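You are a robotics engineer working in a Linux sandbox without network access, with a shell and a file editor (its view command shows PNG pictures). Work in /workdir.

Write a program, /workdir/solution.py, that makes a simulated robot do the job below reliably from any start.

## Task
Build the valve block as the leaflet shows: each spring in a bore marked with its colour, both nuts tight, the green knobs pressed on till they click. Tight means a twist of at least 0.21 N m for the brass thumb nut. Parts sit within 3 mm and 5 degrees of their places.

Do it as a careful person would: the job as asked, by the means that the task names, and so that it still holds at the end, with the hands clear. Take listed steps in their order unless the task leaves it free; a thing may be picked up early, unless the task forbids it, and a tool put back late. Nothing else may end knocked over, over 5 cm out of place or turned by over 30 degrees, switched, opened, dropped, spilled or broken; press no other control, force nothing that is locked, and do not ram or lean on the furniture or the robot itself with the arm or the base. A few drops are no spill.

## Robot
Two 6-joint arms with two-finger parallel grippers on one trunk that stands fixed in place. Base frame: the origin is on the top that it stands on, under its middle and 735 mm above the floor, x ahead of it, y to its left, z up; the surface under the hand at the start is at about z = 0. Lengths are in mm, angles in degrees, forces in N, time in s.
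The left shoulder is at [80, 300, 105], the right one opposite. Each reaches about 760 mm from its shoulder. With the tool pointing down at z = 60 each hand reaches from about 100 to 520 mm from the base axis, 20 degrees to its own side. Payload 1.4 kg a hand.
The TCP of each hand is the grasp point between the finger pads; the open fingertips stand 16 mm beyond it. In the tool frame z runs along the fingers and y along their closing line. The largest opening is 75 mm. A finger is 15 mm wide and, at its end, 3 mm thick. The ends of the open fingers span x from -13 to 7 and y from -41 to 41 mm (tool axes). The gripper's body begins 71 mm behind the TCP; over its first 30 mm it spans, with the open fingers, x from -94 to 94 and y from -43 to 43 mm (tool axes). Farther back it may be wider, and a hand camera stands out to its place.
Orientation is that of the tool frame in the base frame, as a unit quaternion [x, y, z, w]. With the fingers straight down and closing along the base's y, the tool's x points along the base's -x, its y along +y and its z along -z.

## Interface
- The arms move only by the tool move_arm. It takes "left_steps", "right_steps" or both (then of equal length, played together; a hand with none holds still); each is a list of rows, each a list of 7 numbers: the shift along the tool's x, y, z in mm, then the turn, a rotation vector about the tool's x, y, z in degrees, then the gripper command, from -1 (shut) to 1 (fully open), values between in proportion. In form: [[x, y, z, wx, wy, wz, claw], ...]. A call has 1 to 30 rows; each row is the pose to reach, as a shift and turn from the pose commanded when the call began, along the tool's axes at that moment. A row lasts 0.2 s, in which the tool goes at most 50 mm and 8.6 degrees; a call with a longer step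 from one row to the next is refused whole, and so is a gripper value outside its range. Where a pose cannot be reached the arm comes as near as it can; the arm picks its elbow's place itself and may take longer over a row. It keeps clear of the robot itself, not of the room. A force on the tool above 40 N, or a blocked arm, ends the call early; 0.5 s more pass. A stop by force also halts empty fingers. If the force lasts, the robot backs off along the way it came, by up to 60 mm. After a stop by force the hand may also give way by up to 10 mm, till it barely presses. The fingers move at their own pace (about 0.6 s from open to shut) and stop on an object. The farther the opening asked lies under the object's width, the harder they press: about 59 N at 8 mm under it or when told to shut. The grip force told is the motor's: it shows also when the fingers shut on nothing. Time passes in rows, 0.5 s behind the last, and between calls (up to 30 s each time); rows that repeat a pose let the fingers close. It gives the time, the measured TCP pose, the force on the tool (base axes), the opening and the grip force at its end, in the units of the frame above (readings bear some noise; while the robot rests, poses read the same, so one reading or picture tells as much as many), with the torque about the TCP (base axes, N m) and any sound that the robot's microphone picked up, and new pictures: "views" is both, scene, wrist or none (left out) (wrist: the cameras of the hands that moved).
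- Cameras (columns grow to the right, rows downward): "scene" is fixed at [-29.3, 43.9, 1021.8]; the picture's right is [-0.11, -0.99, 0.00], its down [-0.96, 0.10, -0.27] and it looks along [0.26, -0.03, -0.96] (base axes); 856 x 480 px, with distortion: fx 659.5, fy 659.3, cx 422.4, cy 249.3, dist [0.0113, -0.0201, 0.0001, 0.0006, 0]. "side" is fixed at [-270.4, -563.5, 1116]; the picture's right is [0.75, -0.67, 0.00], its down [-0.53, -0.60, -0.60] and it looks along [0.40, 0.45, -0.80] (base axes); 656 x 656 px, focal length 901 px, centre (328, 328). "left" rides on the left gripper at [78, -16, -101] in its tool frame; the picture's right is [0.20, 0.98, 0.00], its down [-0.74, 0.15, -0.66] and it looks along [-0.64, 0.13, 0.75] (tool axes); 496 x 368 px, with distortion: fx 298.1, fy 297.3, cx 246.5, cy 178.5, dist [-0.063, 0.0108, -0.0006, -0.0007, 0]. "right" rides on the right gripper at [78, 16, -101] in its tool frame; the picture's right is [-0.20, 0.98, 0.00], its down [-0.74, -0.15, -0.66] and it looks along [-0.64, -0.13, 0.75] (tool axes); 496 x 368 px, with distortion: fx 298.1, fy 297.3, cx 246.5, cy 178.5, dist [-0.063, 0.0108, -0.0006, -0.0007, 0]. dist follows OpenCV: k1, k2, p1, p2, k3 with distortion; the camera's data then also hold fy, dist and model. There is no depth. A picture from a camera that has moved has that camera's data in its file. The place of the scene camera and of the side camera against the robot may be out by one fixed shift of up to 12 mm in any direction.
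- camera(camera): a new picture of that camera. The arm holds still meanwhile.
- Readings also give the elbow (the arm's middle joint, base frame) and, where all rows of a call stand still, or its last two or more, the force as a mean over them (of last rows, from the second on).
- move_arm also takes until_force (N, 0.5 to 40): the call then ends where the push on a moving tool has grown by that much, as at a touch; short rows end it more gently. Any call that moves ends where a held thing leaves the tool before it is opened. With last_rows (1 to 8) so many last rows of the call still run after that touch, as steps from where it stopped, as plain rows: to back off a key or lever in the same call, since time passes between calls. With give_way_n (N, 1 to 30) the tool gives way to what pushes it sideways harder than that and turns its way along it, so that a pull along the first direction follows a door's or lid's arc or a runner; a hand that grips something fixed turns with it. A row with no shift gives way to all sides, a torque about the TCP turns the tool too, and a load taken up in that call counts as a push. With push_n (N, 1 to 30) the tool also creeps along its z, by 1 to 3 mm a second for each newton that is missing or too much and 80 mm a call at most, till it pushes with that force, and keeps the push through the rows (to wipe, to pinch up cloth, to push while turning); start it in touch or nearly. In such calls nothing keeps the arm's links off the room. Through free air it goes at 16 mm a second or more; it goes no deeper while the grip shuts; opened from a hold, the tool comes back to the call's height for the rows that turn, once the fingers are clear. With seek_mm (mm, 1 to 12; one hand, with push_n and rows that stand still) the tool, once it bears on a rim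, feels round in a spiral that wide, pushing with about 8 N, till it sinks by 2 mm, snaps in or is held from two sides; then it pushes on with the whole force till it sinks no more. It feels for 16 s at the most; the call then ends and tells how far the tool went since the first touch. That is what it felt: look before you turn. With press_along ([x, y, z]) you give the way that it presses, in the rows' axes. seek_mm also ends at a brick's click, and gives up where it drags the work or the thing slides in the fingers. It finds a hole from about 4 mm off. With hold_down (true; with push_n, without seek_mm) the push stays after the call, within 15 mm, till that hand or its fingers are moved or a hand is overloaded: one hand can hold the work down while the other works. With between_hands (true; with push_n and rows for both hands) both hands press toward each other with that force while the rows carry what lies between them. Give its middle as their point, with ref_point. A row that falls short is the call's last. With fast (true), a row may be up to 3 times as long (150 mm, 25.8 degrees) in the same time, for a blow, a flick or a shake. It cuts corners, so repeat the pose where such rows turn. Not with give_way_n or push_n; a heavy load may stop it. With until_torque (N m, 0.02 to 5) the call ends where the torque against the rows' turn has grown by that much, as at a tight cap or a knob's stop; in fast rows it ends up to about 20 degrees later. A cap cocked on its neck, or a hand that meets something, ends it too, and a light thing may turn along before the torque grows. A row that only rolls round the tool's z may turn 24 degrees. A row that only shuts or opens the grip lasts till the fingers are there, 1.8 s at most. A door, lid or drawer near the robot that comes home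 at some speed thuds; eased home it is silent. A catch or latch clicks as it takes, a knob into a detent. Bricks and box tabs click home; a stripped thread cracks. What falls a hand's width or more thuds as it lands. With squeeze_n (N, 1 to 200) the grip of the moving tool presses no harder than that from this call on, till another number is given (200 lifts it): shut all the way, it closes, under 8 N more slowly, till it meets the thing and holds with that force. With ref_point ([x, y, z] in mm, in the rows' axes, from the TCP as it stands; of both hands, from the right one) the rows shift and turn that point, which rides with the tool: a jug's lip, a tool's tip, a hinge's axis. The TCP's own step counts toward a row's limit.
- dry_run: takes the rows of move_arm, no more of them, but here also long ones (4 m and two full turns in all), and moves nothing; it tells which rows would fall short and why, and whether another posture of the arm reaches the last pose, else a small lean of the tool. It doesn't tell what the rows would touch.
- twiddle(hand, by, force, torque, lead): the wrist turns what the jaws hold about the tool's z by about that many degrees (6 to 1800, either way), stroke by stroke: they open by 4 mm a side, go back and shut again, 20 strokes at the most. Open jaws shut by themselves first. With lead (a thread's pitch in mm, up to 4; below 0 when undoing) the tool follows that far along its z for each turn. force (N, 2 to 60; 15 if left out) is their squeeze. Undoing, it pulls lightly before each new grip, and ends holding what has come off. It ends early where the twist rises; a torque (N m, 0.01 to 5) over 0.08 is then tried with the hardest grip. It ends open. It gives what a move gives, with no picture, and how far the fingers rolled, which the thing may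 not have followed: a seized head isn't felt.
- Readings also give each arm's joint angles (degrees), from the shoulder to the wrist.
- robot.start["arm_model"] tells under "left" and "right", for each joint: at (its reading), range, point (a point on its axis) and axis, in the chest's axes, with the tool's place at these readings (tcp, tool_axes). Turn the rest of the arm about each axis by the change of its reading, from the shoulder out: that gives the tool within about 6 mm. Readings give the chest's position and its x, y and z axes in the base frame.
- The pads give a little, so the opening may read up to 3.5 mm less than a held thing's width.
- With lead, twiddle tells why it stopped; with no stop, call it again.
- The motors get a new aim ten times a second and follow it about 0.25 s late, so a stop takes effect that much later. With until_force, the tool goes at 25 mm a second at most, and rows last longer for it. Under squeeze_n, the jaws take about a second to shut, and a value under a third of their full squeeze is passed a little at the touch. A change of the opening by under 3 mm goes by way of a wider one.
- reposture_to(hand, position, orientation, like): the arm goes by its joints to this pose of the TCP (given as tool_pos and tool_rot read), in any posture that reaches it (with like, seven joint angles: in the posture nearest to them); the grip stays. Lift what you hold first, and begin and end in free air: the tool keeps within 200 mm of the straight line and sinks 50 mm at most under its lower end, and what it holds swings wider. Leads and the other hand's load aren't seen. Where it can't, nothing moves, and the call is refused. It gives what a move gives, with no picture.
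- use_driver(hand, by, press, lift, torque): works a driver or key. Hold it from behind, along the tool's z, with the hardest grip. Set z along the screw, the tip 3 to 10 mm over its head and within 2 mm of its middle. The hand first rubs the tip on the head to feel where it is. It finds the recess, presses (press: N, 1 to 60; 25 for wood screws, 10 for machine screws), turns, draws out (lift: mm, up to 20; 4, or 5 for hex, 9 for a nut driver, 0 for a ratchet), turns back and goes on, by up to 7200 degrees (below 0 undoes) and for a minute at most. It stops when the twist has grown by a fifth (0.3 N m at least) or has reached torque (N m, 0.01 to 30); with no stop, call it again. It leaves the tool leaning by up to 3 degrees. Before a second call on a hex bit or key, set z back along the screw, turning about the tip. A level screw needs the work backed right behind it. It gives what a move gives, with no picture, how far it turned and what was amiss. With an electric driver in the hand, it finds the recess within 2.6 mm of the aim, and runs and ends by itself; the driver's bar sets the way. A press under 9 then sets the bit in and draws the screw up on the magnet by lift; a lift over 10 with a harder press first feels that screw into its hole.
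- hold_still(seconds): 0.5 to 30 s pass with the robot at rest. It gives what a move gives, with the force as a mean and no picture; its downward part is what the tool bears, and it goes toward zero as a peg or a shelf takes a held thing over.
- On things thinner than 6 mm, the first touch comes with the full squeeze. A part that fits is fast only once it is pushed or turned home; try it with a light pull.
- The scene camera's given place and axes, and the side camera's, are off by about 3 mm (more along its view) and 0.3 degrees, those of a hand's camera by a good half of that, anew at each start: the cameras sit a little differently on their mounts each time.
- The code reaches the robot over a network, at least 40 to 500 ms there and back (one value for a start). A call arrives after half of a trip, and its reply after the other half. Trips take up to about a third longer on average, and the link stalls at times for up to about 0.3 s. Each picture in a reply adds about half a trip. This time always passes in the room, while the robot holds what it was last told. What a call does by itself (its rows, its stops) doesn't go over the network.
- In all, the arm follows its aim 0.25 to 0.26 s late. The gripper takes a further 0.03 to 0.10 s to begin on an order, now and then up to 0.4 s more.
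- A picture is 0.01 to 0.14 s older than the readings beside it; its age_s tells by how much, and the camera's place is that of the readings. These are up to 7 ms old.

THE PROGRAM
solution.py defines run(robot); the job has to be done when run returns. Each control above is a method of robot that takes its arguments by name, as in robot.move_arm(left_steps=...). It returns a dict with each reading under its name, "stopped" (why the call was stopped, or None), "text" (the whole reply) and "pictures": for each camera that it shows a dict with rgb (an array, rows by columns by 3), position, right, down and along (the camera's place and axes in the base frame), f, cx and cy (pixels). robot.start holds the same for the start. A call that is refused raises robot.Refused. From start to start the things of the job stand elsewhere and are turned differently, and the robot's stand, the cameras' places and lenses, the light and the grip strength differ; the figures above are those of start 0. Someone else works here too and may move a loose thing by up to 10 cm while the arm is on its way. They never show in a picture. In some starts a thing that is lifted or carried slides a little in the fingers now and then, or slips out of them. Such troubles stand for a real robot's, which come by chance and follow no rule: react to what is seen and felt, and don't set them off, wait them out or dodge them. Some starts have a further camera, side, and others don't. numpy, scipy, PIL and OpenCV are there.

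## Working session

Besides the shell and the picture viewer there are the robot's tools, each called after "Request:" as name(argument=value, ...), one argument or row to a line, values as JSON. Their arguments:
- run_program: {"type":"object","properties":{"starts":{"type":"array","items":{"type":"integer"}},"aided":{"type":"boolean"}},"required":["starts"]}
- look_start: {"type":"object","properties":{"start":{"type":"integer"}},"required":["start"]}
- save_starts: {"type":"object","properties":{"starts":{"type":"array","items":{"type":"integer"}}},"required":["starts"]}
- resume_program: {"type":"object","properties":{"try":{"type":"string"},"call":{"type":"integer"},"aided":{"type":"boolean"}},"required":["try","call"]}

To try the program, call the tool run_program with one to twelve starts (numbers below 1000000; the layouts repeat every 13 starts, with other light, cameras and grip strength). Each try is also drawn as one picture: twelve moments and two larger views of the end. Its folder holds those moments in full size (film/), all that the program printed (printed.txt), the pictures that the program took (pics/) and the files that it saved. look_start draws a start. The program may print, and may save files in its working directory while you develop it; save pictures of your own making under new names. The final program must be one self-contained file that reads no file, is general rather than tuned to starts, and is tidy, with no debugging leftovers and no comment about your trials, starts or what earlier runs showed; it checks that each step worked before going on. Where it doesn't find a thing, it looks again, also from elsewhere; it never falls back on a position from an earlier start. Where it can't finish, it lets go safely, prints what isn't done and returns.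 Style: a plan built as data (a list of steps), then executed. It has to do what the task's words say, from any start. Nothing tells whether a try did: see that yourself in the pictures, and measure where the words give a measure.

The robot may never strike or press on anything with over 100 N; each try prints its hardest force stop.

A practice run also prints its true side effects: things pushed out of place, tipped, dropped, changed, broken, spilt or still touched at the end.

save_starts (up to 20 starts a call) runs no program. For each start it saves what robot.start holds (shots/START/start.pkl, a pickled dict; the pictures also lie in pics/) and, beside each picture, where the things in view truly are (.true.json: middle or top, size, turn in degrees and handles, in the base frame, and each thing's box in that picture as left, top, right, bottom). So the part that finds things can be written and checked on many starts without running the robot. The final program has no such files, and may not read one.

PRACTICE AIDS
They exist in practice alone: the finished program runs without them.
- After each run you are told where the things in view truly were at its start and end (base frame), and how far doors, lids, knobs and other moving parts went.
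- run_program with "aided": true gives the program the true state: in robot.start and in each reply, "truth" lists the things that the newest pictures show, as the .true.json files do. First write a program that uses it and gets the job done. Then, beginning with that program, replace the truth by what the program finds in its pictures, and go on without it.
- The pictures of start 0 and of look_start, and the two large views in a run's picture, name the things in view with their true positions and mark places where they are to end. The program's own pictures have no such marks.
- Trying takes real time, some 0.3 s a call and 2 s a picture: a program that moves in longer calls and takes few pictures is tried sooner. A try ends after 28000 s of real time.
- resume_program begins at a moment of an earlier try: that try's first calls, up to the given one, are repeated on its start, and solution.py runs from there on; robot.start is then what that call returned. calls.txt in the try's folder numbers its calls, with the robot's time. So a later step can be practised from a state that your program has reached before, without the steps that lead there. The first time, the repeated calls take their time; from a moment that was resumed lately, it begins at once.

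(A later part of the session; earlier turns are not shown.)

Request:
run_program(
  starts=[66,67,68,69,70,71,72,73,74,75,76,77],
)

```text
start 66: the program ran to its end; ended at 2275 s after 792 calls; force stops 0; side effects: none; picture: runs/029_start66/film.png
truly, at the start (base frame, mm): valve liner middle [281.0, 170.0, 22.0], turned -31.0 degrees; valve spring middle [284.0, -321.0, 29.0], turned -71.0 degrees; valve spool middle [320.0, -266.0, 37.0], turned -71.0 degrees; valve liner middle [329.0, -170.0, 22.0], turned -123.0 degrees; valve spring middle [271.0, -283.0, 29.0], turned -71.0 degrees; valve spool middle [333.0, -304.0, 37.0], turned -71.0 degrees; valve liner middle [58.0, 131.0, 22.0], turned 140.0 degrees; valve spring middle [296.0, -359.0, 29.0], turned -71.0 degrees; valve spool middle [346.0, -342.0, 37.0], turned -71.0 degrees; valve liner middle [221.0, 251.0, 22.0], turned -178.0 degrees; valve spring middle [309.0, -396.0, 29.0], turned -71.0 degrees; valve spool middle [359.0, -380.0, 37.0], turned -71.0 degrees; fibre gasket middle [349.0, 151.0, 21.0], turned -86.0 degrees; valve cover middle [311.0, 325.0, 15.0], turned -96.0 degrees; spool knob middle [73.0, -172.0, 8.0], turned 173.0 degrees; spool knob middle [475.0, -447.0, 8.0], turned -56.0 degrees
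truly, at the end (base frame, mm): valve liner middle [260.0, -81.0, 30.0], turned -171.0 degrees; valve spring middle [260.0, -43.0, 17.0], turned -70.0 degrees; valve spool middle [260.0, -157.0, 58.0], turned -82.0 degrees; valve liner middle [260.0, -157.0, 30.0], turned -153.0 degrees; valve spring middle [260.0, -81.0, 17.0], turned -81.0 degrees; valve spool middle [260.0, -81.0, 58.0], turned -72.0 degrees; valve liner middle [260.0, -119.0, 30.0], turned -21.0 degrees; valve spring middle [259.0, -119.0, 17.0], turned -54.0 degrees; valve spool middle [260.0, -119.0, 58.0], turned -61.0 degrees; valve liner middle [260.0, -43.0, 30.0], turned 17.0 degrees; valve spring middle [259.0, -157.0, 17.0], turned -69.0 degrees; valve spool middle [261.0, -43.0, 58.0], turned -61.0 degrees; fibre gasket middle [260.0, -101.0, 51.0], turned -90.0 degrees; valve cover middle [260.0, -100.0, 58.0], turned 90.0 degrees; spool knob middle [260.0, -81.0, 88.0], turned -88.0 degrees; spool knob middle [260.0, -119.0, 88.0], turned -37.0 degrees
 [ -1.65 -52.94  -6.69] [1.2, 1.6, -0.6]
  examine knob [  70.72 -470.75    7.87] [(0.95, array([  70.15, -423.49,    7.5 ]), array([0., 0., 1.]), -8)] call 758
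  pick knob right merit 0.06 score 0.89 [  70.15 -423.49    0.  ] tilt 25 yaw -88 gape 31 call 758
press on the knob: the right arm was kept from its goal
## TROUBLE call 760 knob 57.0: the right arm was kept from its goal
Step(action='press on', kind='knob', x=np.float64(57.0)) call 760 t 1952.8 2145.6
  examine knob [  70.15 -423.49    7.5 ] [(0.98, array([  70.57, -423.35,    7.5 ]), array([-0., -0.,  1.]), 2)] call 764
## drag knob [  70.57 -423.35    0.  ] by [ -6.53 -49.57   0.  ] right tool z [ 0.    0.37 -0.93] call 764
  sight knob 1.0 40 [0.16 1.14 0.34] [-0.03 -0.01 -0.  ]
  touch [ 1.15 -3.18  0.52] [-1.0, -1.2, 9.0]
  dragged [ -2.58 -54.64  -6.15] [0.8, 1.4, -0.6]
  examine knob [  68.14 -476.85    7.84] [(0.96, array([  68.38, -430.52,    7.5 ]), array([-0.,  0.,  1.]), -1)] call 774
  pick knob right merit 0.41 score 0.89 [  68.39 -430.52    0.  ] tilt 25 yaw -101 gape 40 call 774
  sight knob 0.75 39 [0.01 0.05 0.2 ] [-0.01 -0.01 -0.  ]
  width 20.8 55.1 [-0.16 -0.18  0.4 ]
  grip 0.71 22 [0.03 0.12 0.34] [ 0.01 -0.08  0.  ] w 20.8 | slid 0.83 24 [-1.43  0.05  1.02] -4.4
  grip 0.73 22 [-0.11  0.13  0.25] [ 0.01 -0.06  0.  ] w 20.8 | slid 0.82 23 [-0.84  0.12  1.21] -1.2
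  body 0.85 175 [-0.2   0.82  0.72] [-0.07 -0.11 -0.01]
  grip 0.8 24 [0.   0.01 0.08] [ 0.   -0.03  0.  ] w 20.8 | slid 0.93 28 [-1.18 -0.06  1.63] -1.7
  body 0.81 154 [-0.32  1.1   0.29] [-0.04 -0.15 -0.02]
  over miss [ 0.16 -0.24 -1.56] -0.01
  peck [ 0.  0. 34.] [-0.2  -0.18 34.11] [0.1, 1.3, 1.8]
  push 2.0 [ 1.31  0.8  -4.37] [0.1, 1.1, 1.4] 
  push 4.0 [ 0.4   0.77 -6.67] [0.2, -0.5, 4.1]  snap
  body 0.82 171 [-0.15  0.87  0.7 ] [-0.11 -0.1  -0.01]
  height knob 0.88 35 [-0.2  -0.28 -0.25]
The valve block is built.
SUMMARY left 0 calls 792 wall 3015 cpu 218 MB 292
stock 8 2 2 9 1 1 3 4
relay cover [309.89 324.7   14.33] [-0.01  0.08  1.  ] -> [150. -20.   0.] [0. 0. 1.] call 228
TROUBLE call 576 knob -57.0: the knob is not where it was
stock 7 2 2 7 1 1 2 4
TROUBLE call 684 knob 57.0: no hand can look at that place
stock 6 2 2 7 1 1 2 5
drag knob [  72.31 -418.53    0.  ] by [ -6.53 -49.57   0.  ] right tool z [ 0.    0.37 -0.93] call 748
TROUBLE call 760 knob 57.0: the right arm was kept from its goal
drag knob [  70.57 -423.35    0.  ] by [ -6.53 -49.57   0.  ] right tool z [ 0.    0.37 -0.93] call 764

start 67: the program ran to its end; ended at 1872 s after 563 calls; force stops 0; side effects: none; picture: runs/029_start67/film.png
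truly, at the start (base frame, mm): valve liner middle [194.0, 35.0, 22.0], turned 84.0 degrees; valve spring middle [248.0, -204.0, 29.0], turned -91.0 degrees; valve spool middle [301.0, -165.0, 37.0], turned -91.0 degrees; valve liner middle [209.0, 164.0, 22.0], turned 97.0 degrees; valve spring middle [249.0, -164.0, 29.0], turned -91.0 degrees; valve spool middle [300.0, -205.0, 37.0], turned -91.0 degrees; valve liner middle [322.0, 37.0, 22.0], turned -25.0 degrees; valve spring middle [248.0, -244.0, 29.0], turned -91.0 degrees; valve spool middle [300.0, -245.0, 37.0], turned -91.0 degrees; valve liner middle [420.0, 58.0, 22.0], turned 78.0 degrees; valve spring middle [247.0, -284.0, 29.0], turned -91.0 degrees; valve spool middle [299.0, -285.0, 37.0], turned -91.0 degrees; fibre gasket middle [315.0, 262.0, 15.0], turned -85.0 degrees; valve cover middle [418.0, -101.0, 6.0], turned -77.0 degrees; spool knob middle [329.0, -44.0, 8.0], turned -169.0 degrees; spool knob middle [496.0, -324.0, 8.0], turned 12.0 degrees
truly, at the end (base frame, mm): valve liner middle [260.0, -19.0, 30.0], turned -6.0 degrees; valve spring middle [248.0, -202.0, 29.0], turned -92.0 degrees; valve spool middle [301.0, -164.0, 37.0], turned -92.0 degrees; valve liner middle [260.0, 19.0, 30.0], turned 127.0 degrees; valve spring middle [249.0, -162.0, 29.0], turned -92.0 degrees; valve spool middle [300.0, -204.0, 37.0], turned -92.0 degrees; valve liner middle [260.0, -57.0, 30.0], turned -16.0 degrees; valve spring middle [246.0, -240.0, 29.0], turned -92.0 degrees; valve spool middle [299.0, -244.0, 37.0], turned -92.0 degrees; valve liner middle [260.0, 57.0, 30.0], turned 96.0 degrees; valve spring middle [159.0, 3.0, 9.0], turned -156.0 degrees; valve spool middle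 [298.0, -284.0, 37.0], turned -92.0 degrees; fibre gasket middle [315.0, 262.0, 15.0], turned -85.0 degrees; valve cover middle [418.0, -101.0, 6.0], turned -77.0 degrees; spool knob middle [329.0, -44.0, 8.0], turned -169.0 degrees; spool knob middle [496.0, -324.0, 8.0], turned 12.0 degrees
) (384,-254,0 0.98) (494,-324,0 0.96) (172,-192,0 0.93)
## stock 6 4 2 9 1 1 2 4
Step(action='put in', kind='red spring', x=np.float64(-57.0)) call 527 t 1639.9 1727.2
  examine red spring [167.35  -0.49   7.  ] [(0.94, array([166.86,   1.18,   7.  ]), array([-1.  ,  0.03,  0.  ]), -180)] call 531
## relay red spring [166.86   1.18   7.  ] [-1.    0.03  0.  ] -> [336.89  14.21   6.47] [-0.77  0.64  0.  ] call 531
  pick red spring right merit 0.25 score 0.82 [175.85   0.9    7.  ] tilt 90 yaw -180 gape 36 call 531
  sight red spring 0.4 14 [0.5  0.64 0.  ] [-0.   -0.    1.07]
  examine red spring [166.86   1.18   7.  ] [(1.0, array([169.18,   0.64,   7.  ]), array([ 1.  , -0.04, -0.  ]), 177)] call 537
  width 12.4 35.8 [11.82 -0.61  1.41]
put in the red spring: the fingers missed the red spring
## TROUBLE call 544 red spring -57.0: the fingers missed the red spring
## stopped stopped in row 5 (left hand): the arm was blocked; the commanded pose is now the measured one call 560
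put in the red spring: the left arm was stopped in row 5 (left hand): the arm was blocked; the commanded pose is now the measured one
## TROUBLE call 561 red spring -57.0: the left arm was stopped in row 5 (left hand): the arm was blocked; the commanded pose is now the measured one
Stopped: could not put in the red spring. Not done: put in the red spring, put in the blue spring, put in the blue spring, put in the red spring, put in the spool, put in the spool, put in the spool, put in the spool, lay on the gasket, lay on the cover, screw on the nut, screw on the nut, press on the knob, press on the knob, press on the knob, press on the knob.
SUMMARY left 16 calls 563 wall 1984 cpu 192 MB 314
TROUBLE call 381 red spring -57.0: the fingers missed the red spring
stopped stopped in row 5 (left hand): the arm was blocked; the commanded pose is now the measured one call 397
TROUBLE call 398 red spring -57.0: the left arm was stopped in row 5 (left hand): the arm was blocked; the com
stock 5 3 2 9 1 1 2 4
TROUBLE call 468 red spring -57.0: the fingers missed the red spring
stock 6 4 2 9 1 1 2 4
relay red spring [166.86   1.18   7.  ] [-1.    0.03  0.  ] -> [336.89  14.21   6.47] [-0.77  0.64  0.  ] call
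TROUBLE call 544 red spring -57.0: the fingers missed the red spring
stopped stopped in row 5 (left hand): the arm was blocked; the commanded pose is now the measured one call 560
TROUBLE call 561 red spring -57.0: the left arm was stopped in row 5 (left hand): the arm was blocked; the com

start 68: the program ran to its end; ended at 2242 s after 750 calls; force stops 0; side effects: none; picture: runs/029_start68/film.png
truly, at the start (base frame, mm): valve liner middle [241.0, 325.0, 22.0], turned 129.0 degrees; valve spring middle [342.0, -278.0, 29.0], turned -92.0 degrees; valve spool middle [395.0, -240.0, 37.0], turned -92.0 degrees; valve liner middle [360.0, -166.0, 22.0], turned 48.0 degrees; valve spring middle [343.0, -239.0, 29.0], turned -92.0 degrees; valve spool middle [394.0, -280.0, 37.0], turned -92.0 degrees; valve liner middle [151.0, 167.0, 22.0], turned 164.0 degrees; valve spring middle [341.0, -318.0, 29.0], turned -92.0 degrees; valve spool middle [393.0, -320.0, 37.0], turned -92.0 degrees; valve liner middle [481.0, -142.0, 22.0], turned 90.0 degrees; valve spring middle [339.0, -358.0, 29.0], turned -92.0 degrees; valve spool middle [391.0, -360.0, 37.0], turned -92.0 degrees; fibre gasket middle [334.0, 103.0, 15.0], turned -88.0 degrees; valve cover middle [322.0, 186.0, 22.0], turned -151.0 degrees; spool knob middle [347.0, -436.0, 8.0], turned -144.0 degrees; spool knob middle [438.0, -17.0, 8.0], turned 119.0 degrees
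truly, at the end (base frame, mm): valve liner middle [260.0, -81.0, 30.0], turned -51.0 degrees; valve spring middle [260.0, -43.0, 17.0], turned -92.0 degrees; valve spool middle [260.0, -119.0, 58.0], turned -102.0 degrees; valve liner middle [260.0, -157.0, 30.0], turned 28.0 degrees; valve spring middle [260.0, -81.0, 17.0], turned -105.0 degrees; valve spool middle [260.0, -157.0, 58.0], turned -92.0 degrees; valve liner middle [260.0, -43.0, 30.0], turned 34.0 degrees; valve spring middle [260.0, -119.0, 17.0], turned -92.0 degrees; valve spool middle [260.0, -81.0, 58.0], turned -92.0 degrees; valve liner middle [260.0, -119.0, 30.0], turned 73.0 degrees; valve spring middle [260.0, -157.0, 17.0], turned -81.0 degrees; valve spool middle [260.0, -43.0, 58.0], turned -81.0 degrees; fibre gasket middle [259.0, -99.0, 51.0], turned -90.0 degrees; valve cover middle [260.0, -99.0, 58.0], turned 90.0 degrees; spool knob middle [260.0, -157.0, 88.0], turned -114.0 degrees; spool knob middle [260.0, -43.0, 88.0], turned -21.0 degrees
242 [-0.01  0.37  0.17] [0.04 0.07 0.04]
  height knob 0.92 48 [-0.17  0.08  0.27]
Step(action='press on', kind='knob', x=np.float64(19.0)) call 717 t 2096.5 2158.0
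  pick knob right merit 0.92 score 0.96 [448. -64.   0.] tilt 0 yaw 110 gape 40 call 717
  sight knob 0.98 51 [-0.16 -2.02 -0.18] [0.01 0.03 0.  ]
  width 20.3 54.9 [-0.98 -0.77  0.18]
  grip 0.81 22 [-0.42  0.08  0.15] [ 0. -0.  0.] w 20.3 | slid 0.81 22 [-1.18 -0.03  1.53] 0.3
  grip 0.96 25 [0.02 0.07 0.04] [ 0.   -0.01  0.  ] w 20.3 | slid 1.0 27 [-0.52 -0.07  0.86] -0.3
  body 0.84 267 [0.06 1.54 0.05] [ 0.08 -0.04  0.18]
  grip 0.96 25 [ 0.02  0.   -0.04] [ 0. -0.  0.] w 20.3 | slid 0.96 25 [-0.03 -0.01  0.04] -0.1
  body 0.85 261 [-0.12  1.92  0.24] [ 0.12 -0.11  0.19]
  over miss [-0.85 -0.04 -0.23] 0.27
  peck [ 0.  0. 34.] [ 0.47 -0.3  33.7 ] [2.3, 1.1, 0.0]
  push 2.0 [ 0.64  0.07 -2.79] [1.4, 1.0, 1.4] 
  push 4.0 [ 0.19  0.12 -4.39] [0.9, 0.6, 2.5]  snap
  body 0.84 256 [0.22 1.26 0.16] [ 0.12 -0.08  0.07]
  height knob 0.98 50 [ 0.14 -0.02  0.68]
Step(action='press on', kind='knob', x=np.float64(57.0)) call 733 t 2096.5 2195.4
  pick knob right merit 0.90 score 0.96 [438. -16.   0.] tilt 0 yaw 140 gape 40 call 733
  sight knob 0.96 50 [ 0.37 -0.32 -0.22] [0.   0.02 0.  ]
  width 20.6 54.5 [ 0.08 -0.61 -2.46]
  grip 0.93 27 [0.14 0.1  0.22] [ 0.   -0.02  0.  ] w 20.6 | slid 1.0 29 [-0.33  0.02  0.97] -0.4
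  grip 1.0 29 [-0.05  0.05  0.04] [ 0.   -0.02  0.  ] w 20.6 | slid 1.0 30 [0.27 0.1  0.25] 4.7
  body 0.86 280 [0.38 1.46 0.14] [0.08 0.01 0.12]
  grip 1.0 29 [ 0.04  0.   -0.06] [-0.   -0.01 -0.  ] w 20.6 | slid 1.0 30 [ 0.52  0.06 -0.21] 4.3
  body 0.84 265 [0.14 1.68 0.27] [ 0.11 -0.02  0.15]
  over miss [-0.45  0.03  1.37] 0.13
  peck [ 0.  0. 34.] [ 0.4  -0.06 34.21] [2.1, 0.7, 1.4]
  push 2.0 [ 0.37 -0.24 -2.77] [1.8, 2.2, 1.6] 
  push 4.0 [-0.2   0.03 -4.56] [1.4, 0.8, 5.2]  snap
  body 0.84 266 [0.51 0.71 0.35] [0.07 0.02 0.05]
  height knob 0.96 49 [-0.01  0.16  0.47]
The valve block is built.
SUMMARY left 0 calls 750 wall 2982 cpu 159 MB 292
stock 7 2 2 7 1 1 3 4
TROUBLE call 83 liner -19.0: the liner is not where it was
stock 6 2 2 7 1 1 2 4
relay cover [319.92 187.22  21.96] [-0.  0.  1.] -> [170.   0.   0.] [0. 0. 1.] call 291
stopped stopped in row 4 (right hand): the held thing left the tool; the commanded pose is now the measured on
TROUBLE call 474 nut -100.0: the right arm was stopped in row 4 (right hand): the held thing left the tool; th
stock 6 2 2 7 1 1 2 4

start 69: the program ran to its end; ended at 1845 s after 721 calls; force stops 0; side effects: none; picture: runs/029_start69/film.png
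truly, at the start (base frame, mm): valve liner middle [431.0, 64.0, 22.0], turned -148.0 degrees; valve spring middle [269.0, -207.0, 29.0], turned -94.0 degrees; valve spool middle [324.0, -170.0, 37.0], turned -94.0 degrees; valve liner middle [331.0, -36.0, 22.0], turned 67.0 degrees; valve spring middle [272.0, -167.0, 29.0], turned -94.0 degrees; valve spool middle [321.0, -210.0, 37.0], turned -94.0 degrees; valve liner middle [145.0, 259.0, 22.0], turned -118.0 degrees; valve spring middle [267.0, -247.0, 29.0], turned -94.0 degrees; valve spool middle [319.0, -250.0, 37.0], turned -94.0 degrees; valve liner middle [360.0, 396.0, 22.0], turned 55.0 degrees; valve spring middle [265.0, -287.0, 29.0], turned -94.0 degrees; valve spool middle [316.0, -290.0, 37.0], turned -94.0 degrees; fibre gasket middle [364.0, 189.0, 30.0], turned -91.0 degrees; valve cover middle [446.0, 293.0, 17.0], turned 10.0 degrees; spool knob middle [133.0, 47.0, 8.0], turned -152.0 degrees; spool knob middle [370.0, -109.0, 8.0], turned -90.0 degrees
truly, at the end (base frame, mm): valve liner middle [260.0, -19.0, 30.0], turned 163.0 degrees; valve spool middle [260.0, -57.0, 58.0], turned -115.0 degrees; valve liner middle [260.0, 19.0, 30.0], turned 46.0 degrees; valve spring middle [260.0, 19.0, 17.0], turned 37.0 degrees; valve spool middle [260.0, 57.0, 58.0], turned -104.0 degrees; valve liner middle [260.0, -57.0, 30.0], turned 72.0 degrees; valve spring middle [260.0, -19.0, 17.0], turned -110.0 degrees; valve spool middle [260.0, 19.0, 58.0], turned -74.0 degrees; valve liner middle [260.0, 57.0, 30.0], turned 36.0 degrees; valve spring middle [261.0, 57.0, 17.0], turned -84.0 degrees; valve spool middle [260.0, -19.0, 58.0], turned -84.0 degrees; fibre gasket middle [260.0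, -1.0, 51.0], turned -90.0 degrees; valve cover middle [260.0, 0.0, 58.0], turned -90.0 degrees; spool knob middle [260.0, 57.0, 88.0], turned -82.0 degrees; spool knob middle [260.0, -19.0, 88.0], turned -120.0 degrees; spool knob middle [260.0, -57.0, 88.0], turned -153.0 degrees
.06]
  over miss [ 0.57  0.29 -0.56] 0.04
  peck [ 0.  0. 34.] [-0.25  0.22 32.98] [1.4, -0.9, 1.0]
  push 2.0 [ 0.16  0.44 -3.61] [0.3, 0.3, 1.8] 
  push 4.0 [ 1.01  0.01 -5.11] [1.1, -1.1, 5.7]  snap
  body 0.87 244 [-0.08  0.11  0.47] [0.09 0.12 0.07]
  height knob 0.92 48 [ 0.1  -0.06  0.16]
Step(action='press on', kind='knob', x=np.float64(19.0)) call 688 t 1769.5 1707.6
  pick knob right merit 0.88 score 0.98 [ 368. -108.    0.] tilt 8 yaw 30 gape 40 call 688
  sight knob 0.94 49 [ 2.35 -0.82 -0.18] [0.03 0.   0.  ]
  width 20.9 46.3 [ 0.24 -0.21 -0.33]
  grip 0.96 27 [-0.21 -0.05  0.08] [-0.  0.  0.] w 20.9 | slid 0.96 27 [-0.46 -0.09  0.4 ] -0.5
  grip 1.0 28 [ 0.03 -0.02 -0.14] [-0.   -0.06  0.  ] w 20.9 | slid 1.0 28 [-0.09 -0.02 -0.18] -1.6
  body 0.87 254 [ 0.06  1.27 -0.1 ] [0.5  0.01 0.15]
  grip 0.96 27 [ 0.01  0.01 -0.03] [ 0.   -0.02 -0.  ] w 20.9 | slid 1.0 28 [-0.23  0.01  0.11] -1.7
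  body 0.87 254 [0.36 0.94 0.01] [ 0.53  0.09 -0.01]
  over miss [ 0.39 -0.02  1.3 ] -0.25
  peck [ 0.  0. 34.] [-0.34 -0.8  34.57] [0.9, 1.8, 1.8]
  push 2.0 [-0.48 -0.46 -1.15] [0.7, 1.5, 1.8] 
  push 4.0 [ 0.43  0.   -3.48] [-0.6, -0.2, 2.4]  snap
  body 0.86 233 [ 0.67  0.55 -0.16] [ 0.47  0.06 -0.  ]
  height knob 0.92 48 [ 0.1  -0.1   0.31]
Step(action='press on', kind='knob', x=np.float64(57.0)) call 704 t 1779.3 1808.9
  pick knob right merit 0.88 score 0.97 [ 434. -252.    0.] tilt 8 yaw 10 gape 40 call 704
  sight knob 0.94 49 [-0.92 -2.33 -0.57] [ 0.01 -0.   -0.  ]
  width 20.7 44.9 [ 0.27 -0.25 -0.79]
  grip 0.97 28 [-0.03  0.02 -0.06] [ 0.   -0.03 -0.  ] w 20.7 | slid 1.0 30 [ 0.78  0.11 -0.82] 3.5
  grip 0.86 25 [ 0.01  0.01 -0.04] [-0.   -0.04  0.  ] w 20.7 | slid 0.97 28 [-0.78 -0.11  0.94] -2.3
  body 0.89 229 [0.37 1.15 0.07] [0.34 0.06 0.  ]
  grip 0.9 26 [ 0.06 -0.02 -0.04] [-0.   -0.02  0.  ] w 20.7 | slid 1.0 28 [-1.31 -0.07  1.1 ] -6.9
  body 0.88 217 [0.03 0.95 0.18] [0.39 0.06 0.05]
  over miss [0.28 0.29 0.7 ] 0.11
  peck [ 0.  0. 34.] [-0.2  -0.65 34.65] [1.5, 1.1, 0.1]
  push 2.0 [ 0.26 -0.45 -2.24] [1.3, 1.0, 2.9] 
  push 4.0 [-0.28 -0.17 -3.43] [2.0, 2.9, 3.6]  snap
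  body 0.86 210 [0.09 1.07 0.25] [0.29 0.12 0.03]
  height knob 0.94 49 [-0.01  0.03  0.19]
The valve block is built.
SUMMARY left 0 calls 721 wall 2667 cpu 170 MB 299
stock 7 2 2 8 1 1 2 4
relay cover [446.07 294.81  16.33] [0.03 0.16 0.99] -> [170. 140.   0.] [0. 0. 1.] call 223
TROUBLE call 272 gasket 0.0: the left arm cannot reach its goal
stock 5 2 2 10 1 1 3 4

start 70: the program ran to its end; ended at 2624 s after 813 calls; force stops 0; side effects: none; picture: runs/029_start70/film.png
truly, at the start (base frame, mm): valve liner middle [173.0, -152.0, 22.0], turned 137.0 degrees; valve spring middle [252.0, -412.0, 29.0], turned -105.0 degrees; valve spool middle [313.0, -387.0, 37.0], turned -105.0 degrees; valve liner middle [404.0, -118.0, 22.0], turned -130.0 degrees; valve spring middle [263.0, -373.0, 29.0], turned -105.0 degrees; valve spool middle [303.0, -426.0, 37.0], turned -105.0 degrees; valve liner middle [188.0, -38.0, 22.0], turned -126.0 degrees; valve spring middle [242.0, -451.0, 29.0], turned -105.0 degrees; valve spool middle [292.0, -464.0, 37.0], turned -105.0 degrees; valve liner middle [247.0, 139.0, 22.0], turned 95.0 degrees; valve spring middle [232.0, -489.0, 29.0], turned -105.0 degrees; valve spool middle [282.0, -503.0, 37.0], turned -105.0 degrees; fibre gasket middle [343.0, 43.0, 15.0], turned -84.0 degrees; valve cover middle [112.0, 39.0, 6.0], turned 88.0 degrees; spool knob middle [406.0, -473.0, 8.0], turned 165.0 degrees; spool knob middle [204.0, -224.0, 8.0], turned 15.0 degrees
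truly, at the end (base frame, mm): valve liner middle [260.0, -143.0, 30.0], turned 87.0 degrees; valve spring middle [260.0, -143.0, 17.0], turned -70.0 degrees; valve spool middle [260.0, -182.0, 58.0], turned -85.0 degrees; valve liner middle [260.0, -257.0, 30.0], turned -160.0 degrees; valve spring middle [260.0, -219.0, 17.0], turned -84.0 degrees; valve spool middle [259.0, -220.0, 58.0], turned -75.0 degrees; valve liner middle [260.0, -219.0, 30.0], turned 164.0 degrees; valve spring middle [260.0, -181.0, 17.0], turned -66.0 degrees; valve spool middle [260.0, -257.0, 58.0], turned -65.0 degrees; valve liner middle [260.0, -182.0, 30.0], turned 135.0 degrees; valve spring middle [260.0, -258.0, 17.0], turned -66.0 degrees; valve spool middle [260.0, -143.0, 58.0], turned -65.0 degrees; fibre gasket middle [260.0, -200.0, 51.0], turned -90.0 degrees; valve cover middle [260.0, -201.0, 58.0], turned 90.0 degrees; spool knob middle [406.0, -473.0, 8.0], turned 165.0 degrees; spool knob middle [204.0, -224.0, 8.0], turned 15.0 degrees
[-1.01  0.44 -0.4   2.41  2.62 -3.93] [10.13 -5.94 -7.11] [-0.2 -1.1  0. ]
  liner (224,-762,0 0.60 M)
  red spring 
  blue spring 
  spool (158,-314,0 0.17 M) (384,-690,0 0.16 M)
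  gasket 
  cover 
  nut (140,-318,0 0.86)
  knob (406,-472,0 0.98) (346,-600,0 0.97) (446,-334,0 0.97) (202,-224,0 0.91)
## stock 5 2 2 6 1 1 2 4
Step(action='screw on', kind='nut', x=100.0) call 695 t 2067.6 2164.2
screw on the nut: no hand can look at that place
## TROUBLE call 695 nut 100.0: no hand can look at that place
body [ 260.39 -200.78   50.  ] 89.77 ['red', 'blue', 'blue', 'red'] call 753
  left True [-0.14  0.44 -0.3   1.61  0.42 -2.77] [ 7.08 -3.59 -3.93] [-0.33 -1.06  0.  ]
  right True [-1.01  0.44 -0.4   2.41  2.62 -3.93] [10.13 -5.94 -7.11] [-0.2 -1.1  0. ]
  liner (214,-766,0 0.61 M) (214,-704,0 0.37 M)
  red spring 
  blue spring 
  spool (412,-714,0 0.24 M) (158,-308,0 0.19 M)
  gasket 
  cover 
  nut (140,-316,0 0.82)
  knob (404,-474,0 0.98) (446,-336,0 0.97) (344,-600,0 0.97) (202,-222,0 0.95)
## stock 6 2 2 6 1 1 2 4
Step(action='screw on', kind='nut', x=100.0) call 753 t 2288.6 2384.5
screw on the nut: no hand can look at that place
## TROUBLE call 753 nut 100.0: no hand can look at that place
body [ 260.39 -200.78   50.  ] 89.77 ['red', 'blue', 'blue', 'red'] call 811
  left True [-0.14  0.44 -0.3   1.61  0.42 -2.77] [ 7.08 -3.59 -3.93] [-0.33 -1.06  0.  ]
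  right True [-1.01  0.44 -0.4   2.41  2.62 -3.93] [10.13 -5.94 -7.11] [-0.2 -1.1  0. ]
  liner (224,-760,0 0.66 M) (226,-700,0 0.37 M)
  red spring 
  blue spring 
  spool (158,-308,0 0.19 M)
  gasket 
  cover 
  nut (140,-316,0 0.82)
  knob (404,-472,0 0.98) (446,-336,0 0.97) (346,-600,0 0.97) (202,-224,0 0.90)
## stock 6 2 2 5 1 1 2 4
Step(action='screw on', kind='nut', x=100.0) call 811 t 2509.4 2605.8
screw on the nut: no hand can look at that place
## TROUBLE call 811 nut 100.0: no hand can look at that place
Stopped: could not screw on the nut. Not done: screw on the nut, press on the knob, press on the knob, press on the knob, press on the knob.
SUMMARY left 5 calls 813 wall 2959 cpu 254 MB 295
stock 6 2 2 6 1 1 2 4
TROUBLE call 579 nut 100.0: no hand can look at that place
stock 6 2 2 5 1 1 2 4
TROUBLE call 637 nut 100.0: no hand can look at that place
stock 5 2 2 6 1 1 2 4
TROUBLE call 695 nut 100.0: no hand can look at that place
stock 6 2 2 6 1 1 2 4
TROUBLE call 753 nut 100.0: no hand can look at that place
stock 6 2 2 5 1 1 2 4
TROUBLE call 811 nut 100.0: no hand can look at that place

start 71: the program ran to its end; ended at 985 s after 355 calls; force stops 0; side effects: valve gasket is still touched; picture: runs/029_start71/film.png
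truly, at the start (base frame, mm): valve liner middle [63.0, -86.0, 22.0], turned 83.0 degrees; valve spring middle [252.0, -301.0, 29.0], turned -84.0 degrees; valve spool middle [299.0, -256.0, 37.0], turned -84.0 degrees; valve liner middle [97.0, 139.0, 22.0], turned 167.0 degrees; valve spring middle [247.0, -261.0, 29.0], turned -84.0 degrees; valve spool middle [303.0, -295.0, 37.0], turned -84.0 degrees; valve liner middle [232.0, 94.0, 22.0], turned 16.0 degrees; valve spring middle [256.0, -341.0, 29.0], turned -84.0 degrees; valve spool middle [308.0, -335.0, 37.0], turned -84.0 degrees; valve liner middle [144.0, 23.0, 22.0], turned -39.0 degrees; valve spring middle [260.0, -380.0, 29.0], turned -84.0 degrees; valve spool middle [312.0, -375.0, 37.0], turned -84.0 degrees; fibre gasket middle [346.0, 123.0, 21.0], turned -94.0 degrees; valve cover middle [320.0, 314.0, 14.0], turned -74.0 degrees; spool knob middle [388.0, -163.0, 8.0], turned -116.0 degrees; spool knob middle [432.0, -440.0, 8.0], turned 112.0 degrees
truly, at the end (base frame, mm): valve liner middle [260.0, -82.0, 30.0], turned 73.0 degrees; valve spring middle [259.0, -157.0, 17.0], turned -84.0 degrees; valve spool middle [260.0, -119.0, 58.0], turned -94.0 degrees; valve liner middle [260.0, -43.0, 30.0], turned 67.0 degrees; valve spring middle [259.0, -82.0, 17.0], turned -94.0 degrees; valve spool middle [260.0, -81.0, 58.0], turned -84.0 degrees; valve liner middle [260.0, -119.0, 30.0], turned 7.0 degrees; valve spring middle [260.0, -119.0, 17.0], turned -83.0 degrees; valve spool middle [260.0, -43.0, 58.0], turned -74.0 degrees; valve liner middle [260.0, -157.0, 30.0], turned -119.0 degrees; valve spring middle [261.0, -43.0, 17.0], turned -65.0 degrees; valve spool middle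 [260.0, -157.0, 58.0], turned -66.0 degrees; fibre gasket middle [31.0, -528.0, 157.0], turned 82.0 degrees; valve cover middle [171.0, -60.0, 6.0], turned -90.0 degrees; spool knob middle [388.0, -163.0, 8.0], turned -116.0 degrees; spool knob middle [432.0, -440.0, 8.0], turned 112.0 degrees
 [ 0.01 -0.08  0.02] w 49.3 | slid 0.88 130 [-0.04 -0.01  0.01] -0.2
  over miss [-0.12  0.43  0.28] 0.02
  peck [-1.2  1.2 24. ] [-0.71  0.46 23.2 ] [0.2, 0.5, 0.5]
  peck [-0.71  0.46 14.  ] [-0.89  0.66 14.59] [-0.2, -0.2, 0.6]
  peck [-0.89  0.66  3.5 ] [-0.23  0.9   8.06] [1.1, 1.5, 6.5]
  over miss [ 0.52 -0.21  0.69] -0.03
  peck [ 3.4  0.  24. ] [ 4.18  0.85 30.78] [1.4, -0.3, 8.7]
  over miss [-0.47 -0.91  1.7 ] 0.09
  peck [-3.4  0.  24. ] [-2.96 -1.28 30.96] [-0.3, 1.6, 5.4]
lay on the gasket: the gasket would not go in
## TROUBLE call 352 gasket 0.0: the gasket would not go in
lay on the gasket: there is no place to set the gasket down
## TROUBLE call 352 gasket 0.0: there is no place to set the gasket down
lay on the gasket: there is no place to set the gasket down
## TROUBLE call 352 gasket 0.0: there is no place to set the gasket down
lay on the gasket: there is no place to set the gasket down
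## TROUBLE call 352 gasket 0.0: there is no place to set the gasket down
lay on the gasket: there is no place to set the gasket down
## TROUBLE call 352 gasket 0.0: there is no place to set the gasket down
lay on the gasket: there is no place to set the gasket down
## TROUBLE call 352 gasket 0.0: there is no place to set the gasket down
lay on the gasket: there is no place to set the gasket down
## TROUBLE call 352 gasket 0.0: there is no place to set the gasket down
lay on the gasket: there is no place to set the gasket down
## TROUBLE call 352 gasket 0.0: there is no place to set the gasket down
Stopped: could not lay on the gasket. Not done: lay on the gasket, lay on the cover, screw on the nut, screw on the nut, press on the knob, press on the knob, press on the knob, press on the knob.
While standing clear: there is no place to set the gasket down
SUMMARY left 8 calls 355 wall 1386 cpu 135 MB 273
stock 6 2 2 8 1 1 2 4
relay cover [320.93 313.62  14.23] [-0.02  0.07  1.  ] -> [170. -60.   0.] [0. 0. 1.] call 227
TROUBLE call 352 gasket 0.0: the gasket would not go in
TROUBLE call 352 gasket 0.0: there is no place to set the gasket down
TROUBLE call 352 gasket 0.0: there is no place to set the gasket down
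TROUBLE call 352 gasket 0.0: there is no place to set the gasket down
TROUBLE call 352 gasket 0.0: there is no place to set the gasket down
TROUBLE call 352 gasket 0.0: there is no place to set the gasket down
TROUBLE call 352 gasket 0.0: there is no place to set the gasket down
TROUBLE call 352 gasket 0.0: there is no place to set the gasket down

start 72: the program ran to its end; ended at 1419 s after 511 calls; force stops 0; side effects: valve cover is still touched; picture: runs/029_start72/film.png
truly, at the start (base frame, mm): valve liner middle [123.0, 69.0, 22.0], turned 95.0 degrees; valve spring middle [296.0, -311.0, 29.0], turned -85.0 degrees; valve spool middle [344.0, -267.0, 37.0], turned -85.0 degrees; valve liner middle [319.0, -119.0, 22.0], turned -150.0 degrees; valve spring middle [293.0, -272.0, 29.0], turned -85.0 degrees; valve spool middle [348.0, -307.0, 37.0], turned -85.0 degrees; valve liner middle [260.0, 163.0, 22.0], turned -165.0 degrees; valve spring middle [299.0, -351.0, 29.0], turned -85.0 degrees; valve spool middle [351.0, -347.0, 37.0], turned -85.0 degrees; valve liner middle [209.0, 287.0, 22.0], turned 26.0 degrees; valve spring middle [302.0, -391.0, 29.0], turned -85.0 degrees; valve spool middle [354.0, -387.0, 37.0], turned -85.0 degrees; fibre gasket middle [346.0, 199.0, 15.0], turned -98.0 degrees; valve cover middle [428.0, -30.0, 14.0], turned 95.0 degrees; spool knob middle [441.0, -146.0, 8.0], turned -100.0 degrees; spool knob middle [129.0, -178.0, 8.0], turned -24.0 degrees
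truly, at the end (base frame, mm): valve liner middle [260.0, -69.0, 30.0], turned 8.0 degrees; valve spring middle [260.0, 7.0, 17.0], turned -85.0 degrees; valve spool middle [260.0, -107.0, 58.0], turned -95.0 degrees; valve liner middle [260.0, -107.0, 30.0], turned -180.0 degrees; valve spring middle [260.0, -31.0, 17.0], turned -96.0 degrees; valve spool middle [260.0, -31.0, 58.0], turned -86.0 degrees; valve liner middle [260.0, -31.0, 30.0], turned -126.0 degrees; valve spring middle [259.0, -69.0, 17.0], turned -71.0 degrees; valve spool middle [260.0, 7.0, 58.0], turned -76.0 degrees; valve liner middle [260.0, 7.0, 30.0], turned 15.0 degrees; valve spring middle [259.0, -107.0, 17.0], turned -67.0 degrees; valve spool middle [260.0, -69.0, 58.0], turned -65.0 degrees; fibre gasket middle [261.0, -51.0, 51.0], turned -90.0 degrees; valve cover middle [40.0, -515.0, 155.0], turned -101.0 degrees; spool knob middle [438.0, -147.0, 8.0], turned -100.0 degrees; spool knob middle [129.0, -178.0, 8.0], turned -24.0 degrees
  0.02 12.12] [0.9, -0.4, -2.4]
  peck [-0.4   0.02  2.5 ] [ 0.2  -0.04  7.29] [1.4, 1.8, 3.7]
  grip 0.68 55 [-0.02 -0.02  0.03] [-0.   -0.06 -0.  ] w 49.9 | slid 0.65 53 [-0.04 -0.05  0.08] -0.1
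  over miss [0.04 0.3  3.69] -0.05
  peck [-1.2  1.2 32. ] [-0.72  0.7  38.02] [1.0, 2.2, 1.9]
  over miss [0.56 1.17 4.  ] 0.04
  peck [ 3.4  0.  32. ] [ 0.37  1.1  30.87] [0.0, -0.7, -3.7]
  peck [ 0.37  1.1  24.  ] [-0.17  0.25 22.44] [2.8, 2.4, -2.7]
  peck [-0.17  0.25 13.  ] [-0.5  -0.23 12.88] [0.1, -0.1, -2.7]
  peck [-0.5  -0.23  2.5 ] [-0.16 -1.04  7.39] [0.9, 4.0, 3.6]
  over miss [0.96 0.89 1.45] 0.02
  peck [-3.4  0.  32. ] [-3.03 -0.12 37.95] [1.2, 1.7, 0.7]
lay on the cover: the cover would not go in
## TROUBLE call 508 cover 0.0: the cover would not go in
lay on the cover: there is no place to set the cover down
## TROUBLE call 508 cover 0.0: there is no place to set the cover down
lay on the cover: there is no place to set the cover down
## TROUBLE call 508 cover 0.0: there is no place to set the cover down
lay on the cover: there is no place to set the cover down
## TROUBLE call 508 cover 0.0: there is no place to set the cover down
lay on the cover: there is no place to set the cover down
## TROUBLE call 508 cover 0.0: there is no place to set the cover down
lay on the cover: there is no place to set the cover down
## TROUBLE call 508 cover 0.0: there is no place to set the cover down
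lay on the cover: there is no place to set the cover down
## TROUBLE call 508 cover 0.0: there is no place to set the cover down
Stopped: could not lay on the cover. Not done: lay on the cover, screw on the nut, screw on the nut, press on the knob, press on the knob, press on the knob, press on the knob.
While standing clear: there is no place to set the cover down
SUMMARY left 7 calls 511 wall 1893 cpu 176 MB 312
stopped stopped in row 10 (left hand): the held thing left the tool; the commanded pose is now the measured on
TROUBLE call 307 cover 0.0: the cover slipped out of the left hand
stock 4 2 2 8 1 1 2 3
TROUBLE call 508 cover 0.0: the cover would not go in
TROUBLE call 508 cover 0.0: there is no place to set the cover down
TROUBLE call 508 cover 0.0: there is no place to set the cover down
TROUBLE call 508 cover 0.0: there is no place to set the cover down
TROUBLE call 508 cover 0.0: there is no place to set the cover down
TROUBLE call 508 cover 0.0: there is no place to set the cover down
TROUBLE call 508 cover 0.0: there is no place to set the cover down

start 73: the program ran to its end; ended at 1561 s after 608 calls; force stops 0; side effects: none; picture: runs/029_start73/film.png
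truly, at the start (base frame, mm): valve liner middle [223.0, 276.0, 22.0], turned 97.0 degrees; valve spring middle [331.0, -208.0, 29.0], turned -94.0 degrees; valve spool middle [385.0, -172.0, 37.0], turned -94.0 degrees; valve liner middle [272.0, 231.0, 22.0], turned 0.0 degrees; valve spring middle [334.0, -168.0, 29.0], turned -94.0 degrees; valve spool middle [382.0, -212.0, 37.0], turned -94.0 degrees; valve liner middle [180.0, 328.0, 22.0], turned -61.0 degrees; valve spring middle [328.0, -248.0, 29.0], turned -94.0 degrees; valve spool middle [379.0, -252.0, 37.0], turned -94.0 degrees; valve liner middle [495.0, 317.0, 22.0], turned 149.0 degrees; valve spring middle [325.0, -288.0, 29.0], turned -94.0 degrees; valve spool middle [376.0, -292.0, 37.0], turned -94.0 degrees; fibre gasket middle [334.0, 188.0, 15.0], turned -93.0 degrees; valve cover middle [450.0, 25.0, 15.0], turned -94.0 degrees; spool knob middle [416.0, -77.0, 11.0], turned 27.0 degrees; spool knob middle [376.0, -400.0, 8.0], turned -99.0 degrees
truly, at the end (base frame, mm): valve liner middle [260.0, -57.0, 30.0], turned -63.0 degrees; valve spring middle [259.0, -57.0, 17.0], turned -114.0 degrees; valve spool middle [260.0, -19.0, 58.0], turned -115.0 degrees; valve liner middle [260.0, -19.0, 30.0], turned 39.0 degrees; valve spring middle [260.0, -19.0, 17.0], turned -124.0 degrees; valve spool middle [260.0, 57.0, 58.0], turned -93.0 degrees; valve liner middle [260.0, 19.0, 30.0], turned -106.0 degrees; valve spring middle [260.0, 19.0, 17.0], turned -105.0 degrees; valve spool middle [260.0, 19.0, 58.0], turned 66.0 degrees; valve liner middle [260.0, 57.0, 30.0], turned 59.0 degrees; valve spring middle [260.0, 57.0, 17.0], turned -95.0 degrees; valve spool middle [260.0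, -57.0, 58.0], turned -95.0 degrees; fibre gasket middle [260.0, 0.0, 51.0], turned -90.0 degrees; valve cover middle [260.0, 0.0, 58.0], turned -90.0 degrees; spool knob middle [260.0, -57.0, 88.0], turned -6.0 degrees; spool knob middle [260.0, 19.0, 88.0], turned -109.0 degrees
2   0.1  -0.08]
  over miss [0.17 0.13 0.3 ] -0.06
  peck [ 0.  0. 34.] [-0.76 -0.15 33.66] [1.5, 2.2, 1.2]
  push 2.0 [-0.04 -0.12 -2.34] [0.7, 2.5, 2.5] 
  push 4.0 [-0.02 -0.04 -3.75] [1.3, 2.8, 5.1]  snap
  body 0.82 233 [ 0.68  0.78 -1.15] [0.18 0.11 0.07]
  height knob 0.9 47 [ 0.05 -0.12  0.34]
Step(action='press on', kind='knob', x=np.float64(19.0)) call 578 t 1467.2 1496.6
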